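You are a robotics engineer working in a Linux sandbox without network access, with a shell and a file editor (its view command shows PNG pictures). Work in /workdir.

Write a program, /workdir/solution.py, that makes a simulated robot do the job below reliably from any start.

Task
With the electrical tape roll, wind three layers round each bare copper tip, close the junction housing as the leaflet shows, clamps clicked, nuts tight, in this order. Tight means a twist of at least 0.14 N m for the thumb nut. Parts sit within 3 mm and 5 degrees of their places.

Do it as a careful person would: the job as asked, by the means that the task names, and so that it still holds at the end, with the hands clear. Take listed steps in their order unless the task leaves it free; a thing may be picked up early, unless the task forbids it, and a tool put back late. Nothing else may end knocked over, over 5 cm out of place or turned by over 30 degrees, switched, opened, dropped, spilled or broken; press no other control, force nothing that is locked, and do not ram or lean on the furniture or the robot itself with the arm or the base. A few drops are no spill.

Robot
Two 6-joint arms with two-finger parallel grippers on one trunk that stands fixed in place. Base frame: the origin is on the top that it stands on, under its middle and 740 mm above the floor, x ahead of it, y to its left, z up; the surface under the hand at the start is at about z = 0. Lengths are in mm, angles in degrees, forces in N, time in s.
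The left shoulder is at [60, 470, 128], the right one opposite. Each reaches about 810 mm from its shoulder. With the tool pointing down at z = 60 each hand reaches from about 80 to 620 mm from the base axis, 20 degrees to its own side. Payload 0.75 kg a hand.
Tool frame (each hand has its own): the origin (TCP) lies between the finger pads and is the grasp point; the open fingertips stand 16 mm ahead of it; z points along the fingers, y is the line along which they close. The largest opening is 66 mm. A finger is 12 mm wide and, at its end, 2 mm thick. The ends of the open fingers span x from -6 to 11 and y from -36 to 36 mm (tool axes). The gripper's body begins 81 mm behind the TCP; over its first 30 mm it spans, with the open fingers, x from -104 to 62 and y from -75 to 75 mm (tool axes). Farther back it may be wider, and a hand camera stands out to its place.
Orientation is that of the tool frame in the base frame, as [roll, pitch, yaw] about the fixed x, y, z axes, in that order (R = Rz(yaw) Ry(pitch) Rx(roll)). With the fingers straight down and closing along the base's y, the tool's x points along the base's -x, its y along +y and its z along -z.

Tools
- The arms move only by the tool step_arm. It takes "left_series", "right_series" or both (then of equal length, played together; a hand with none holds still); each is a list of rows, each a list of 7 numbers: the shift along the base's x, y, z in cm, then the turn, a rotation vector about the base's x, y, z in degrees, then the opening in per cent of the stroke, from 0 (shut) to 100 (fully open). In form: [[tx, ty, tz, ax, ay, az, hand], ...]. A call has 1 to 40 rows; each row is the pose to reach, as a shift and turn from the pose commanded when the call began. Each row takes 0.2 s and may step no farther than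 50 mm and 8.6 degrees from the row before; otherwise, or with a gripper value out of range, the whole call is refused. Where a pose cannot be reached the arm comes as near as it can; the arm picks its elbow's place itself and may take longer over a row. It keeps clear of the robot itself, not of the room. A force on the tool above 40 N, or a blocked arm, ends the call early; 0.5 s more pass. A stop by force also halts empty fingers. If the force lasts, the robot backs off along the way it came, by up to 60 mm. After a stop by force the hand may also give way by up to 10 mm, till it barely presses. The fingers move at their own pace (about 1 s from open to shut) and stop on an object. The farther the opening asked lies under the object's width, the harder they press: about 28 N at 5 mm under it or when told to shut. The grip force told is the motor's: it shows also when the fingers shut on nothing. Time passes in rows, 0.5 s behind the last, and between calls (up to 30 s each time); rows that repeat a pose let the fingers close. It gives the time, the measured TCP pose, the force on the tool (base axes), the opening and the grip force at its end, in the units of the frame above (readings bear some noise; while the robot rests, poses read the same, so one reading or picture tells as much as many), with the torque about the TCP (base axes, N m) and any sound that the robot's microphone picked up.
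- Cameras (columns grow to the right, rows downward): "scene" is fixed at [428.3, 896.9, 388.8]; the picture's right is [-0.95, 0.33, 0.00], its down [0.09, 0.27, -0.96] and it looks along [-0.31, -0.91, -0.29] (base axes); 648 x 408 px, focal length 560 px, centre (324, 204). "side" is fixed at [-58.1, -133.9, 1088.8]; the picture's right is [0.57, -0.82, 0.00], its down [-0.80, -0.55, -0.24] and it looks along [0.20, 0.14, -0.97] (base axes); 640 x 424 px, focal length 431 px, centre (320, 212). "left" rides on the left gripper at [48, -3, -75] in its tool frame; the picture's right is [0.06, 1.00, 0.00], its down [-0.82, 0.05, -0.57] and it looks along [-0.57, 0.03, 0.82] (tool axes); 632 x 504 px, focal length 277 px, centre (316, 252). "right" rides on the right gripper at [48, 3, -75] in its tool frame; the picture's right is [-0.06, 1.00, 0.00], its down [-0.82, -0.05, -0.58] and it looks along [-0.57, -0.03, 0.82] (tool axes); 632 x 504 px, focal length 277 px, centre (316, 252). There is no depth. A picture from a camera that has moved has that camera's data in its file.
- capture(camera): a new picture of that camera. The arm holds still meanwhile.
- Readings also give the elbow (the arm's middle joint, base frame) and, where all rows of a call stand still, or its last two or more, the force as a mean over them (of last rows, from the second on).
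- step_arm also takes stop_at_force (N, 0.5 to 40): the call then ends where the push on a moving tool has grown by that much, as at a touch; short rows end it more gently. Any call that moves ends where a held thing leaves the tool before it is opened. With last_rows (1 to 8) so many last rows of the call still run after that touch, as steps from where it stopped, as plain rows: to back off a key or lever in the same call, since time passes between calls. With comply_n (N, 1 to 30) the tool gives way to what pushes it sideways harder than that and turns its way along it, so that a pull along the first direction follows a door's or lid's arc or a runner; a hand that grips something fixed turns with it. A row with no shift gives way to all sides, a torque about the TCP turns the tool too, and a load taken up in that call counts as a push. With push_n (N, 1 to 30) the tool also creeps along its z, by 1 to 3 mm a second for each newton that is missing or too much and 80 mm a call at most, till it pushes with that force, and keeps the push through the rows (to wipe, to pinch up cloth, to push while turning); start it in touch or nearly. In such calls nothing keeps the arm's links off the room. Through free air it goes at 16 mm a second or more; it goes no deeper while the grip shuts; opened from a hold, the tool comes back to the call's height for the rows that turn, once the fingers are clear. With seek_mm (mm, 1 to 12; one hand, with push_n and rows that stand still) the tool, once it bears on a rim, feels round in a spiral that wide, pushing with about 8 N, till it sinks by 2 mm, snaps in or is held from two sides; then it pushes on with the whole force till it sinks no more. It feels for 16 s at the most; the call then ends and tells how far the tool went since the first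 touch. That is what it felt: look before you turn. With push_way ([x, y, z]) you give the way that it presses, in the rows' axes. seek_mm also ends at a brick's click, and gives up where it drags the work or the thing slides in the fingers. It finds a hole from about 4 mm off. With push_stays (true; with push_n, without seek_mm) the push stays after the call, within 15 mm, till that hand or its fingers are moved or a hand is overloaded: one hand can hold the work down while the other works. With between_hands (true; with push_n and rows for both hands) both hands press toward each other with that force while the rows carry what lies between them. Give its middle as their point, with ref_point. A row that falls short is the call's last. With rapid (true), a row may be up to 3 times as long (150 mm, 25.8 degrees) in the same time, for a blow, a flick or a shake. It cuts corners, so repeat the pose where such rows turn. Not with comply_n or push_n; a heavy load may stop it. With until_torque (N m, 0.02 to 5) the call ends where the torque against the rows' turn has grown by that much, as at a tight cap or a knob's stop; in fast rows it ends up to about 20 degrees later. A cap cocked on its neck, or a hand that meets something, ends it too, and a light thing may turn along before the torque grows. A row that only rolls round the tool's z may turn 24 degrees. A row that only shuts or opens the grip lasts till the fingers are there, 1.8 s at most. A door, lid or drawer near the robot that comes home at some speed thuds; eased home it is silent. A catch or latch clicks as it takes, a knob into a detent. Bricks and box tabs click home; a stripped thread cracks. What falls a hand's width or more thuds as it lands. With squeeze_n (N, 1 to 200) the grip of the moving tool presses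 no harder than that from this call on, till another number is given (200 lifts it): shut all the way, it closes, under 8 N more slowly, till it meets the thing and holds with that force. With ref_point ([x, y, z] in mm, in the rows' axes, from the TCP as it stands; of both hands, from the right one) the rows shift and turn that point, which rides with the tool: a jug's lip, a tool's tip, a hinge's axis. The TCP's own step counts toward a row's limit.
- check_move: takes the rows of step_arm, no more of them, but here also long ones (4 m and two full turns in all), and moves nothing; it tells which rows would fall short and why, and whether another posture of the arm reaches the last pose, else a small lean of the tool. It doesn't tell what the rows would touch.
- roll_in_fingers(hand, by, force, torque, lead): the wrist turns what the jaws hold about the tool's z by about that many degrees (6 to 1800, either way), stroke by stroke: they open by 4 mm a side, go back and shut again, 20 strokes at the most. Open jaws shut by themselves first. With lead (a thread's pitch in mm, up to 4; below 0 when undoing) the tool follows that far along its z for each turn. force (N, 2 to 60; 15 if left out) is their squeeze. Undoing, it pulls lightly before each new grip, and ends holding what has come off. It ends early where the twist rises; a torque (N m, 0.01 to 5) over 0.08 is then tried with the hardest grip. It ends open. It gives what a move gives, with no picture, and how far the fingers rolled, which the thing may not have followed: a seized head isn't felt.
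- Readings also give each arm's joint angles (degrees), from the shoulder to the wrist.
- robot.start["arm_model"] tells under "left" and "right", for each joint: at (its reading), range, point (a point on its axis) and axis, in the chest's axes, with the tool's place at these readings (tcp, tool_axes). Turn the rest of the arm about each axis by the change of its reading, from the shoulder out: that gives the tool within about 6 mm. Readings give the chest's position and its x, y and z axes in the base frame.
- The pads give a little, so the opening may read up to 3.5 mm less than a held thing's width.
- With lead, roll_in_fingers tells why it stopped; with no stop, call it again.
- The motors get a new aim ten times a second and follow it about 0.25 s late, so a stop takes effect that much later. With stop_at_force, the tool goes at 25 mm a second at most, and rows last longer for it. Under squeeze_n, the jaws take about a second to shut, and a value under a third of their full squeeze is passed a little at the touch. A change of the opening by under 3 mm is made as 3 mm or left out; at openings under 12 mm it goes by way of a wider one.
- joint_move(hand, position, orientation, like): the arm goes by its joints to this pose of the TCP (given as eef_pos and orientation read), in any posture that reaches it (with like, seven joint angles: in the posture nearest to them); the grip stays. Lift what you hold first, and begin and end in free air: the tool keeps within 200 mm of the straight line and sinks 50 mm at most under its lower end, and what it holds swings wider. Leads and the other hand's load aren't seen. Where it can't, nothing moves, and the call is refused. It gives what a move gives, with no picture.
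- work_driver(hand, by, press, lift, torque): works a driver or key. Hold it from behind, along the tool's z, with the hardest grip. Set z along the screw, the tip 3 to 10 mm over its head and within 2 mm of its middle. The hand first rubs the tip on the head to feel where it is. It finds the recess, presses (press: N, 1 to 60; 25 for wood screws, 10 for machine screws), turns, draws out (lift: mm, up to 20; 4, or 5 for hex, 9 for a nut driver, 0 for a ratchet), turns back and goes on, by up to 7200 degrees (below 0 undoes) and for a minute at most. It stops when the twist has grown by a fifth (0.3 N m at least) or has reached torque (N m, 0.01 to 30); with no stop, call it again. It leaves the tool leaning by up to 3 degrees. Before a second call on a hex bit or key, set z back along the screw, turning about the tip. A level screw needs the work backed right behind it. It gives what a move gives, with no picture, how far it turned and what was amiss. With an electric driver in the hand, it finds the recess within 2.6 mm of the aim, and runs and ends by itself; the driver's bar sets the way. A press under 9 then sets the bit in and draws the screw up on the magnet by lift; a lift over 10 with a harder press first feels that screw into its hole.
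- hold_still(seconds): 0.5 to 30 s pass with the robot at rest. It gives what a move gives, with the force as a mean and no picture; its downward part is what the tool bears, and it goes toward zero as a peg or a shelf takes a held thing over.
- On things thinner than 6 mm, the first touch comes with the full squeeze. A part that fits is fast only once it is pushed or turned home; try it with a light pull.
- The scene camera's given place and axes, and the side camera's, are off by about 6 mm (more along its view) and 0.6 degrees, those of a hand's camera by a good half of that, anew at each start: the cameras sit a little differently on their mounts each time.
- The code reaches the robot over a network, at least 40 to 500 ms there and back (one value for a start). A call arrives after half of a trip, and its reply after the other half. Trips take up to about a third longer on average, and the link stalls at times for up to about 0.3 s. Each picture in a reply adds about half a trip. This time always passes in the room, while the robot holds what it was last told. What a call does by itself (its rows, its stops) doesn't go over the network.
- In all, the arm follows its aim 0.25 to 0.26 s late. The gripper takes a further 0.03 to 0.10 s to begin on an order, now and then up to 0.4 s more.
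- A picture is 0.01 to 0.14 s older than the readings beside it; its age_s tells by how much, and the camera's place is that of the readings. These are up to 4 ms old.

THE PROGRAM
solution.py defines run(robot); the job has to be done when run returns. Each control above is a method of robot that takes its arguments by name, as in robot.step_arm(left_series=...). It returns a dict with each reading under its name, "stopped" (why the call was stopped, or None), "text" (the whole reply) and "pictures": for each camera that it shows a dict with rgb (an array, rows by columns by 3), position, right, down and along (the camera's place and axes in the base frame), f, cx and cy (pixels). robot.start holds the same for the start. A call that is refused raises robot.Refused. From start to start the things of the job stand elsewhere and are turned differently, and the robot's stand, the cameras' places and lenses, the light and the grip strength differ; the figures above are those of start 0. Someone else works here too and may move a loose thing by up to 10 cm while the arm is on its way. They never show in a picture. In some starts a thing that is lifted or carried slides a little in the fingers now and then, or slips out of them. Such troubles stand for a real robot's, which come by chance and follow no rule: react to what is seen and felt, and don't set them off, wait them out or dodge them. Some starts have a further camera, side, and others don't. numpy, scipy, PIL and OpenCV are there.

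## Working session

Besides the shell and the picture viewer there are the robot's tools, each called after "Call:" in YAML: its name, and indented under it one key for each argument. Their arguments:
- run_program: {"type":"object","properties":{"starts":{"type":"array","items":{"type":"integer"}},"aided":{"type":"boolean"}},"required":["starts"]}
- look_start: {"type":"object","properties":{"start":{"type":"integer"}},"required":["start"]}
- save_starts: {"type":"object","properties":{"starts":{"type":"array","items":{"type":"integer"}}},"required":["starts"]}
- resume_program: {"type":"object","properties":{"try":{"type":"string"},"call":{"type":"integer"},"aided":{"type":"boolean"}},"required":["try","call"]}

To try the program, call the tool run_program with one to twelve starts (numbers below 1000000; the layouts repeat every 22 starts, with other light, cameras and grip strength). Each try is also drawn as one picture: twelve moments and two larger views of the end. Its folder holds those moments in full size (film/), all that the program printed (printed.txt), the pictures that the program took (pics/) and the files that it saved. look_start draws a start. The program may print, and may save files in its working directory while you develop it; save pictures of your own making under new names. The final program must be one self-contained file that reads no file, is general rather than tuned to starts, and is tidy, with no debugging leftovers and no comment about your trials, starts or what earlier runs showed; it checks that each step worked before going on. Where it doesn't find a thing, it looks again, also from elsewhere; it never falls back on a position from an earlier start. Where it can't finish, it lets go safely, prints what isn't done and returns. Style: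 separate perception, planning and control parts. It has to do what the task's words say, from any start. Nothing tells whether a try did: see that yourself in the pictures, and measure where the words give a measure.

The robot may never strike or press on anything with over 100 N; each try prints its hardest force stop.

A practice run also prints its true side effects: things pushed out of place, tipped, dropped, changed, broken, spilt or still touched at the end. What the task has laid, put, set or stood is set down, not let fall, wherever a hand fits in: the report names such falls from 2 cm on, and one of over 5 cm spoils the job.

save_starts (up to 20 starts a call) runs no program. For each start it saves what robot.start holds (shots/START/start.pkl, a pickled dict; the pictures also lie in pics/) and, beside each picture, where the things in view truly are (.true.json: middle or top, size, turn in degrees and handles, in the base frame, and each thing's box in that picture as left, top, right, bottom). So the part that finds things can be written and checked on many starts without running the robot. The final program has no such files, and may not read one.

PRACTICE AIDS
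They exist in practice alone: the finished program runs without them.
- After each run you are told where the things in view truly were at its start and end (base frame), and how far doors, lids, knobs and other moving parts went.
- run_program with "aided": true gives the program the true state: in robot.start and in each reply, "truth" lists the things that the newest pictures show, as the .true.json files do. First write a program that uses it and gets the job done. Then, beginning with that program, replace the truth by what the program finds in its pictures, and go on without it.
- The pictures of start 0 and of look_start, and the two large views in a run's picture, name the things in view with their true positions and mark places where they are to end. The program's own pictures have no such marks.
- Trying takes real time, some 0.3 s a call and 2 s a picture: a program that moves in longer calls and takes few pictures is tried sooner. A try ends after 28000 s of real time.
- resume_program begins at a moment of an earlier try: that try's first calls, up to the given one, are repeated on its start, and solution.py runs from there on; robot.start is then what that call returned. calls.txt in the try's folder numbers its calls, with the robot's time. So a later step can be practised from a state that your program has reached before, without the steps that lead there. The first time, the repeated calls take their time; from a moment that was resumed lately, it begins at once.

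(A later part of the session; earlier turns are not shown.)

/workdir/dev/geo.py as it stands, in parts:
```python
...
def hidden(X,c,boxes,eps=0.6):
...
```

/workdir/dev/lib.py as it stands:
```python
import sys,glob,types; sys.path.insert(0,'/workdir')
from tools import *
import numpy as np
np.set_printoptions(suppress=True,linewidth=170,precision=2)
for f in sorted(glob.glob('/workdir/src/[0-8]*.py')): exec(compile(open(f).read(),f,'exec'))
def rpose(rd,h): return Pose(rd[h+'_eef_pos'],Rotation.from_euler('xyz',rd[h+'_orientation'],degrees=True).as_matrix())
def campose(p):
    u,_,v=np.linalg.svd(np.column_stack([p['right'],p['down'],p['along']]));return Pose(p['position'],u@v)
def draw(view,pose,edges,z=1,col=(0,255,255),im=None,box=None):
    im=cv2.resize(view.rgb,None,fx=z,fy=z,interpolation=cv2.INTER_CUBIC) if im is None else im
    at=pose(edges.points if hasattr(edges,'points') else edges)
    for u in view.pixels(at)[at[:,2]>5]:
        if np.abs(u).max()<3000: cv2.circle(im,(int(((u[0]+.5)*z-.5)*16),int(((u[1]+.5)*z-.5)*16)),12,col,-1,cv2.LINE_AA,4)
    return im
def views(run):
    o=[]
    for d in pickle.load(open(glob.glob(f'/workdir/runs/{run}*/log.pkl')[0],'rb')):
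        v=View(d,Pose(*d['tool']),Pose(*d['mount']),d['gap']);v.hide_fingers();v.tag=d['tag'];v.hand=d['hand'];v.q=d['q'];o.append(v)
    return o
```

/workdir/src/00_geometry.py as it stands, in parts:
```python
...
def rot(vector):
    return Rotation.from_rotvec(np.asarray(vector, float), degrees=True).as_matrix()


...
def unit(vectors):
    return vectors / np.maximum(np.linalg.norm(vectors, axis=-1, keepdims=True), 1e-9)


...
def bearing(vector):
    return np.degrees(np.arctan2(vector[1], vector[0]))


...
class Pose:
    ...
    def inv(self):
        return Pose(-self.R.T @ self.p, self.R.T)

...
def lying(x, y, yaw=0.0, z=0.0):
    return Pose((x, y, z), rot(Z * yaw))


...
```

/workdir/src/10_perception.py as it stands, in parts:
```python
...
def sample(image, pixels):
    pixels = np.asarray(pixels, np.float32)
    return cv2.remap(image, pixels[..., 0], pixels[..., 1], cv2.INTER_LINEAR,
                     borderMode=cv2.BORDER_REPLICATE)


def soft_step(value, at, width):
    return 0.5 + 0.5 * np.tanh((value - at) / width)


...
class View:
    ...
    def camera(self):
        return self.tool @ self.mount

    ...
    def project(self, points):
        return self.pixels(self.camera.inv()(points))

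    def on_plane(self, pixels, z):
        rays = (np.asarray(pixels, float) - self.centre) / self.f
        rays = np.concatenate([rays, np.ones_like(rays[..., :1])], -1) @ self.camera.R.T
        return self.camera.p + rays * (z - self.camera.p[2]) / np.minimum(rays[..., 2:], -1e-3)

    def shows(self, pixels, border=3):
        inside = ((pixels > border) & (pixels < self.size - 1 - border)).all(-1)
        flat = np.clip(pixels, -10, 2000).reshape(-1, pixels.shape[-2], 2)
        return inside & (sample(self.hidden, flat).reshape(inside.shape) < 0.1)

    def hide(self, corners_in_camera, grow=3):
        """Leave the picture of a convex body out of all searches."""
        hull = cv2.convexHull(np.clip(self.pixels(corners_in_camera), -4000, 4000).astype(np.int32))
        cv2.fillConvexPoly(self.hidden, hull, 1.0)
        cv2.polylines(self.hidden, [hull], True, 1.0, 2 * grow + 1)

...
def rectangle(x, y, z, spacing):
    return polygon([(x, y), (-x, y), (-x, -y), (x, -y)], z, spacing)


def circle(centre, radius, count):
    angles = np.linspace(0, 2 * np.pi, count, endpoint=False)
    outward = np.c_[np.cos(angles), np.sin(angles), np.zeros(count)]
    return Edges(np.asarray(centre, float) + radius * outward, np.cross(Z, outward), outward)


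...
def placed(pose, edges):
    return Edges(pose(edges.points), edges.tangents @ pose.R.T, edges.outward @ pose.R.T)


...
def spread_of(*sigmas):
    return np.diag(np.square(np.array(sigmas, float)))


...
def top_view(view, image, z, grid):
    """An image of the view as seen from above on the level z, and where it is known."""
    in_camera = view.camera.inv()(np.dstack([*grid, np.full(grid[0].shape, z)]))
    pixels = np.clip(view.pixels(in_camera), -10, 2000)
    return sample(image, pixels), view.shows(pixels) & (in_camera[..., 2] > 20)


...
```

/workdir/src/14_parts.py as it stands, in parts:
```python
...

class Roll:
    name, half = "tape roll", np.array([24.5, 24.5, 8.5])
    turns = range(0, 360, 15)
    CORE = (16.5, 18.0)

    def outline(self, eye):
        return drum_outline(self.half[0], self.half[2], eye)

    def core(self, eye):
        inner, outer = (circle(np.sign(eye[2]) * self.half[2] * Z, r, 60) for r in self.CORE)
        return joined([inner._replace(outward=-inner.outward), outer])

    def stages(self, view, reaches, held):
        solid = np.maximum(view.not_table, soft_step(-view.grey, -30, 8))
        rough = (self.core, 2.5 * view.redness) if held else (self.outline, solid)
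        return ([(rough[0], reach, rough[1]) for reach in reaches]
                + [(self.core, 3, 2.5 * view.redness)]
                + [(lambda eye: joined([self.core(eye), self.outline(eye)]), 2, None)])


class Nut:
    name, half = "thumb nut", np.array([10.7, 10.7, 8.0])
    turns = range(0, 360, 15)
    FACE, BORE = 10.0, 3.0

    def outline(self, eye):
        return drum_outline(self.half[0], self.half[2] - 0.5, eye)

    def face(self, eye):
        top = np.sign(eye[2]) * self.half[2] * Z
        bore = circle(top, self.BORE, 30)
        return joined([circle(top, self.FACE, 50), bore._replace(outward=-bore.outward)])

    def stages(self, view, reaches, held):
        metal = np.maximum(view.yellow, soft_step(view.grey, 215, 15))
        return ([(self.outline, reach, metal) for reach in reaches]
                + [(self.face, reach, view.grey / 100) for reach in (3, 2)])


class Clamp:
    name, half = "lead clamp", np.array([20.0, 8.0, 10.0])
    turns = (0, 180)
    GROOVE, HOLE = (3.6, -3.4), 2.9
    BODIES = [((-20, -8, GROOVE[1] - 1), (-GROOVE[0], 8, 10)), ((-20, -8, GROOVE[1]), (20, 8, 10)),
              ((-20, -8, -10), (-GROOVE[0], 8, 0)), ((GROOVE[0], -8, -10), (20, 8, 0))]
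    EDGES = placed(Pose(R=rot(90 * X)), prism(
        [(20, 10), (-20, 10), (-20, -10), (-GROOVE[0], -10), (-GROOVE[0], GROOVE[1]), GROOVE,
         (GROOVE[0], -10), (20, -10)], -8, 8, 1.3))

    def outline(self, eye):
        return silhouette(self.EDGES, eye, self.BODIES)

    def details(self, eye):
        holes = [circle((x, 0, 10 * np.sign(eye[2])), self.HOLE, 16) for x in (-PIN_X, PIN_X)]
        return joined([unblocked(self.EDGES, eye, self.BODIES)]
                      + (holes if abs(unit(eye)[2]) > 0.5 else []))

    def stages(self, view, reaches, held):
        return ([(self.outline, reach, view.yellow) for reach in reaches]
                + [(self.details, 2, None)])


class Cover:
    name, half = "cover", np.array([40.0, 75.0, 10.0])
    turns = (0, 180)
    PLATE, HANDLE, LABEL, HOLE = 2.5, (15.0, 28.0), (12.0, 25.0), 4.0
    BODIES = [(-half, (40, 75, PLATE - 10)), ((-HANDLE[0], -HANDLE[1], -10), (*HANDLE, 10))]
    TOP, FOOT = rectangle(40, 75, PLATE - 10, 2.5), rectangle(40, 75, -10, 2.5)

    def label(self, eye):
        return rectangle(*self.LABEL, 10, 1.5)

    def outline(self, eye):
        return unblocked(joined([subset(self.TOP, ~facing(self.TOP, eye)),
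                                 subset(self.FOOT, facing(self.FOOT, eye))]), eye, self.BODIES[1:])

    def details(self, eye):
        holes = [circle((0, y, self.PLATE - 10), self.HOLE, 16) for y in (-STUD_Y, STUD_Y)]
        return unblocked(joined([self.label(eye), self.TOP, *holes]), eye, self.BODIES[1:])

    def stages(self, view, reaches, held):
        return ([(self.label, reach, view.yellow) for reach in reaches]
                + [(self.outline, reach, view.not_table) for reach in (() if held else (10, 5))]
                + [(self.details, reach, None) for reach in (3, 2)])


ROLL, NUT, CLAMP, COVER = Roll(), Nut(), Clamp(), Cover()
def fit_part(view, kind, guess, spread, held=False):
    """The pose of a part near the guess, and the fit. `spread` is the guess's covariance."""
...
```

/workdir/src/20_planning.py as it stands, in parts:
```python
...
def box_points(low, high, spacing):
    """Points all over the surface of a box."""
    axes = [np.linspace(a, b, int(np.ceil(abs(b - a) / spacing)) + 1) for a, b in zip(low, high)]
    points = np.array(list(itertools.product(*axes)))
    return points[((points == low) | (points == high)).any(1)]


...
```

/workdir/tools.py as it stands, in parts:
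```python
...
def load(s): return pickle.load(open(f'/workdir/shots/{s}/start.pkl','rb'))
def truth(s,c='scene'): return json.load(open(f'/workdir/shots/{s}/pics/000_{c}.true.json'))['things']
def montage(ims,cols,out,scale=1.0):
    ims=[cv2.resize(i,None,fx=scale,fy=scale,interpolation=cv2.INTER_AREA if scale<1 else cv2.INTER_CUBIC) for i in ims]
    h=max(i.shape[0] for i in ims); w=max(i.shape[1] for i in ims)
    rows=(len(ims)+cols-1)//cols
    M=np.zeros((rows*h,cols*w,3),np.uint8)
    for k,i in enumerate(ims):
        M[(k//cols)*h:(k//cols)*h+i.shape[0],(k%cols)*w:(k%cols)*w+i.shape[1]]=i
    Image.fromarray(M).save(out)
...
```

```bash
cd /workdir; python - <<'E'
def sub(f,a,b):
    s=open(f).read(); assert a in s,(f,a); open(f,'w').write(s.replace(a,b,1))
P='src/14_parts.py'
sub(P,"CORE = (16.5, 18.0)","CORE = (17.35, 18.9)")
sub(P,"FACE, BORE = 10.0, 3.0","FACE, BORE = 10.25, 3.1")
sub(P,"2.5, (15.0, 28.0), (12.0, 25.0), 4.0","3.3, (15.0, 29.5), (12.05, 26.05), 3.9")
sub(P,"rectangle(*self.LABEL, 10, 1.5)","rectangle(*self.LABEL, 9.8, 1.5)")
sub(P,"((-20, -8, GROOVE[1] - 1), (-GROOVE[0], 8, 10)), ((-20, -8, GROOVE[1]), (20, 8, 10)),","((-20, -8, GROOVE[1]), (20, 8, 10)),")
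sub(P,'''class Roll:
    name, half = "tape roll", np.array([24.5, 24.5, 8.5])
    turns = range(0, 360, 15)
''','''class Kind:
    """half: half the size. turns: the turns about z that make no difference.
    rests: the ways in which it may lie on a level top."""

    turns = range(0, 360, 15)
    rests = [np.eye(3)]

    def resting(self, x, y, yaw, rest, level=0.0):
        return Pose((x, y, level + np.abs(rest[2]) @ self.half), rot(Z * yaw) @ rest)


class Roll(Kind):
    name, half = "tape roll", np.array([24.5, 24.5, 8.5])
''')
sub(P,'''class Nut:
    name, half = "thumb nut", np.array([10.7, 10.7, 8.0])
    turns = range(0, 360, 15)
''','''class Nut(Kind):
    name, half = "thumb nut", np.array([10.7, 10.7, 8.0])
''')
sub(P,'''class Clamp:''','class Clamp(Kind):')
sub(P,'''    GROOVE, HOLE''','''    rests = [rot(X * angle) for angle in (90, -90, 0, 180)]
    GROOVE, HOLE''')
sub(P,'''class Cover:''','class Cover(Kind):')
open(P,'a').write('''

def hide_part(view, kind, pose, grow=3):
    in_camera = view.camera.inv() @ pose
    points = in_camera(kind.outline(in_camera.inv().p).points)
    if len(points) > 2 and points[:, 2].min() > 5:
        view.hide(points, grow)


TABLE_CELL = 2.0
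TABLE_GRID = np.meshgrid(np.arange(-150, 620, TABLE_CELL), np.arange(-720, 720, TABLE_CELL))
Sighting = namedtuple("Sighting", "score kind pose")


def roll_guesses(view, level_at):
    solid, known = top_view(view, view.not_table, 2 * ROLL.half[2], TABLE_GRID)
    radius = np.hypot(*np.meshgrid(*[np.arange(-18, 19) * TABLE_CELL] * 2))
    ring, bare = (radius > 18) & (radius < 24), (radius < 9) | ((radius > 28) & (radius < 35))
    score = cv2.filter2D(((solid - 0.5) * known).astype(np.float32), -1,
                         ring / ring.sum() - bare / bare.sum())
    for row, column in np.argwhere((score == cv2.dilate(score, np.ones((21, 21)))) & (score > 0.4)):
        x, y = TABLE_GRID[0][row, column], TABLE_GRID[1][row, column]
        yield [(ROLL, ROLL.resting(x, y, 0, np.eye(3), level_at((x, y, 0))))]


def yellow_guesses(view, level_at):
    """For each yellow patch, the parts that it might belong to."""
    mask = cv2.morphologyEx(((view.yellow > 0.5) & (view.hidden == 0)).astype(np.uint8),
                            cv2.MORPH_CLOSE, np.ones((3, 3), np.uint8))
    count, labels, stats, middles = cv2.connectedComponentsWithStats(mask)
    for i in np.flatnonzero(stats[1:, cv2.CC_STAT_AREA] > 50) + 1:
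        level = level_at(view.on_plane(middles[i], 20))
        points = view.on_plane(np.argwhere(labels == i)[:, ::-1], level + 9)
        middle = points.mean(0)
        seen = view.camera.inv()(middle)
        area = len(points) * (seen[2] / view.f) ** 2 * unit(seen)[2]
        yaw = bearing(np.linalg.eigh(np.cov(points[:, :2].T))[1][:, 1])
        guesses = []
        if np.linalg.norm(seen) > 520:
            continue
        if 170 < area < 650:
            guesses.append((NUT, NUT.resting(*middle[:2], 0, np.eye(3), level)))
        if 430 < area < 1600:
            guesses += [(CLAMP, CLAMP.resting(*middle[:2], yaw, rest, level))
                        for rest in CLAMP.rests]
        if 400 < area < 1700:
            x, y, _ = view.on_plane(middles[i], level + 20)
            guesses.append((COVER, COVER.resting(x, y, yaw + 90, np.eye(3), level)))
        yield guesses


def table_around(view, kind, pose):
    """The share of bare table in a ring round the part."""
    ring = circle(pose.p * (1, 1, 0), np.hypot(*kind.half[:2]) + 14, 40).points
    pixels = view.project(ring)[None]
    return 1 - np.mean(np.r_[sample(view.not_table, pixels)[view.shows(pixels)], 1.0])


def outline_contrast(view, kind, pose):
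    """By how much the picture looks more like the part just inside its outline than outside."""
    edges = placed(pose, kind.outline(pose.inv()(view.camera.p)))
    image = view.yellow if kind in (NUT, CLAMP) else view.not_table
    inside, outside = (view.project(edges.points + k * edges.outward)[None] for k in (-2, 2))
    step = sample(image, inside) - sample(image, outside)
    return float(np.mean(step * (view.shows(inside) & view.shows(outside))))


def detect_parts(view, level_at):
    """The loose parts that the view shows. level_at(point) is the height of the top there."""
    sightings = []
    for guesses in itertools.chain(roll_guesses(view, level_at), yellow_guesses(view, level_at)):
        fitted = []
        for kind, guess in guesses:
            if level_at(guess.p) == 0 and table_around(view, kind, guess) < 0.3:
                continue
            pose, fit = fit_part(view, kind, guess, spread_of(4, 4, 2, 0.7, 0.7, 10))
            if fit.support > 0.55 and fit.count > 35:
                fitted.append(Sighting(fit.support * outline_contrast(view, kind, pose), kind, pose))
        sightings += sorted((s for s in fitted if s.score > 0.35), key=lambda s: -s.score)[:1]
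    return sightings


class TableMap:
    """What else is on the table: low things such as leads, and tall ones such as cards."""

    LOW_HEIGHT, TALL_SLOPE = 9.0, np.radians(60)

    def __init__(self):
        self.weight, self.covered, self.bright = np.zeros((3, *TABLE_GRID[0].shape), np.float32)
        self.to_low = self.to_tall = np.full(TABLE_GRID[0].shape, 1000, np.float32)

    def add(self, view):
        """Take in a view in which the known things are hidden."""
        evidence, known = top_view(view, np.dstack([view.not_table, view.grey]), 3, TABLE_GRID)
        x, y, z = view.camera.p
        weight = known * (1e5 / ((TABLE_GRID[0] - x) ** 2 + (TABLE_GRID[1] - y) ** 2 + z * z)) ** 3
        self.weight += weight
        self.covered += weight * evidence[..., 0]
        self.bright += weight * evidence[..., 0] * soft_step(evidence[..., 1], 95, 10)

    def settle(self):
        low = (self.bright > 0.4 * self.weight).astype(np.uint8)
        closed = cv2.morphologyEx(low, cv2.MORPH_CLOSE, np.ones((5, 5), np.uint8))
        tall = cv2.morphologyEx(closed, cv2.MORPH_OPEN, np.ones((15, 15), np.uint8))
        self.to_low = TABLE_CELL * cv2.distanceTransform(1 - low, cv2.DIST_L2, 5)
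        self.to_tall = TABLE_CELL * (cv2.distanceTransform(1 - tall, cv2.DIST_L2, 5)
                                     - cv2.distanceTransform(tall, cv2.DIST_L2, 5))

    def distance(self, points):
        cells = (points[None, :, :2] - (TABLE_GRID[0][0, 0], TABLE_GRID[1][0, 0])) / TABLE_CELL
        heights = points[:, 2]
        low = np.hypot(sample(self.to_low, cells)[0], np.maximum(heights - self.LOW_HEIGHT, 0))
        tall = (sample(self.to_tall, cells)[0] * np.sin(self.TALL_SLOPE)
                + heights * np.cos(self.TALL_SLOPE))
        return min(low.min(), tall.min())
''')
E
cat > /tmp/a.py <<'E'
exec(open('/workdir/dev/lib.py').read());import time
K={'electrical tape roll':ROLL,'thumb nut':NUT,'lead clamp':CLAMP,'junction cover':COVER}
ims=[]
for r in(22,23,24):
    V=views(f'007_start{r}');TR,Hp,Hy=pickle.load(open(f'runs/007_start{r}/truth.pkl','rb'))
    hc=[t for t in TR if t['name']=='junction housing'][0]['centre'];H=lying(*Hp[:2],Hy);W=H@lying(*hc[:2]).inv()
    TR=list({t['name']+str(np.round(np.array(t['centre'])/20)):t for t in TR if t['name'] in K}.values());t0=time.time();D={};best={}
    for i,v in enumerate(V[:12]+V[22:]):
        for s in detect_parts(v,lambda p:0):
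            t=min(TR,key=lambda t:np.linalg.norm(W(t['centre'])-s.pose.p));d=np.linalg.norm(W(t['centre'])-s.pose.p)
            if K[t['name']] is not s.kind or d>20: print('FALSE',r,i,s.kind.name,s.pose.p,round(s.score,2));continue
            D.setdefault(t['name'][:8]+str(t['centre'][:2]),[]).append('%d:%.2f/%.0f'%(i,s.score,d)+('/%.0f'%bearing(s.pose.R[:,2]) if s.kind is CLAMP and abs(s.pose.R[2,2])<.5 else '/UP' if s.kind is CLAMP else ''));best[id(t)]=s
    for k,d in D.items(): print(r,k,*d)
    M=TableMap()
    for v in V[:12]:
        for s in best.values(): hide_part(v,s.kind,s.pose,5)
        for b in((62,162,14),(42,77,50),(18,50,104)): v.hide(v.camera.inv()(H(box_points(np.array(b)*(-1,-1,0),b,500))))
        M.add(v)
    M.settle();print(time.time()-t0)
    ims.append(np.dstack([M.to_tall<0,M.covered/np.maximum(M.weight,1e-9),M.to_low<1]).astype(float).__mul__(255).astype(np.uint8))
montage(ims,3,'pics/m1.png')
E
python /tmp/a.py
```

```text
22 lead cla[79.0, 167.0] 0:0.78/7/95 5:0.65/2/94 11:0.89/3/95 13:0.79/5/95
22 lead cla[93.0, 289.0] 0:0.53/6/101 5:0.87/3/101 12:0.61/4/101 15:0.77/5/101
22 junction[214.0, 310.0] 1:0.69/7 4:0.78/1 12:0.65/3
22 thumb nu[306.0, 19.0] 3:0.66/3 9:0.65/1 14:0.83/2
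22 electric[120.0, -220.0] 6:0.41/4 11:0.53/2 16:0.55/1 17:0.43/2
22 thumb nu[56.0, -273.0] 6:0.88/5 11:0.70/3 17:0.96/1
2.0629851818084717
23 lead cla[56.0, 201.0] 0:0.78/5/60 5:0.77/2/60 12:0.84/2/59 13:0.59/3/59 14:0.83/2/60
23 lead cla[85.0, 328.0] 0:0.49/5/-19 5:0.72/3/-18 14:0.61/3/-18
23 junction[185.0, 294.0] 1:0.72/2 4:0.79/2 12:0.65/1
23 electric[109.0, -307.0] 6:0.57/4 15:0.59/1
23 thumb nu[55.0, -162.0] 6:0.56/4 11:0.82/2 17:0.95/2
23 thumb nu[175.0, -215.0] 6:0.68/3 7:0.72/3 10:0.86/2 11:0.81/2 15:0.57/2 16:0.94/1 17:0.62/3
1.9387357234954834
24 lead cla[24.0, 184.0] 0:0.92/5/145 5:0.74/3/145 13:0.64/3/144
24 lead cla[92.0, 273.0] 0:0.61/4/11 5:0.72/4/12 13:0.62/4/11 14:0.74/3/11
24 junction[209.0, 224.0] 1:0.77/2 4:0.84/3 5:0.66/2 12:0.66/1 14:0.45/2
24 thumb nu[51.0, -204.0] 6:0.65/6 11:0.77/1 17:0.94/2
24 thumb nu[147.0, -317.0] 10:0.58/2 11:0.39/1 16:0.93/2
24 electric[296.0, -309.0] 15:0.40/2
1.6225976943969727
```

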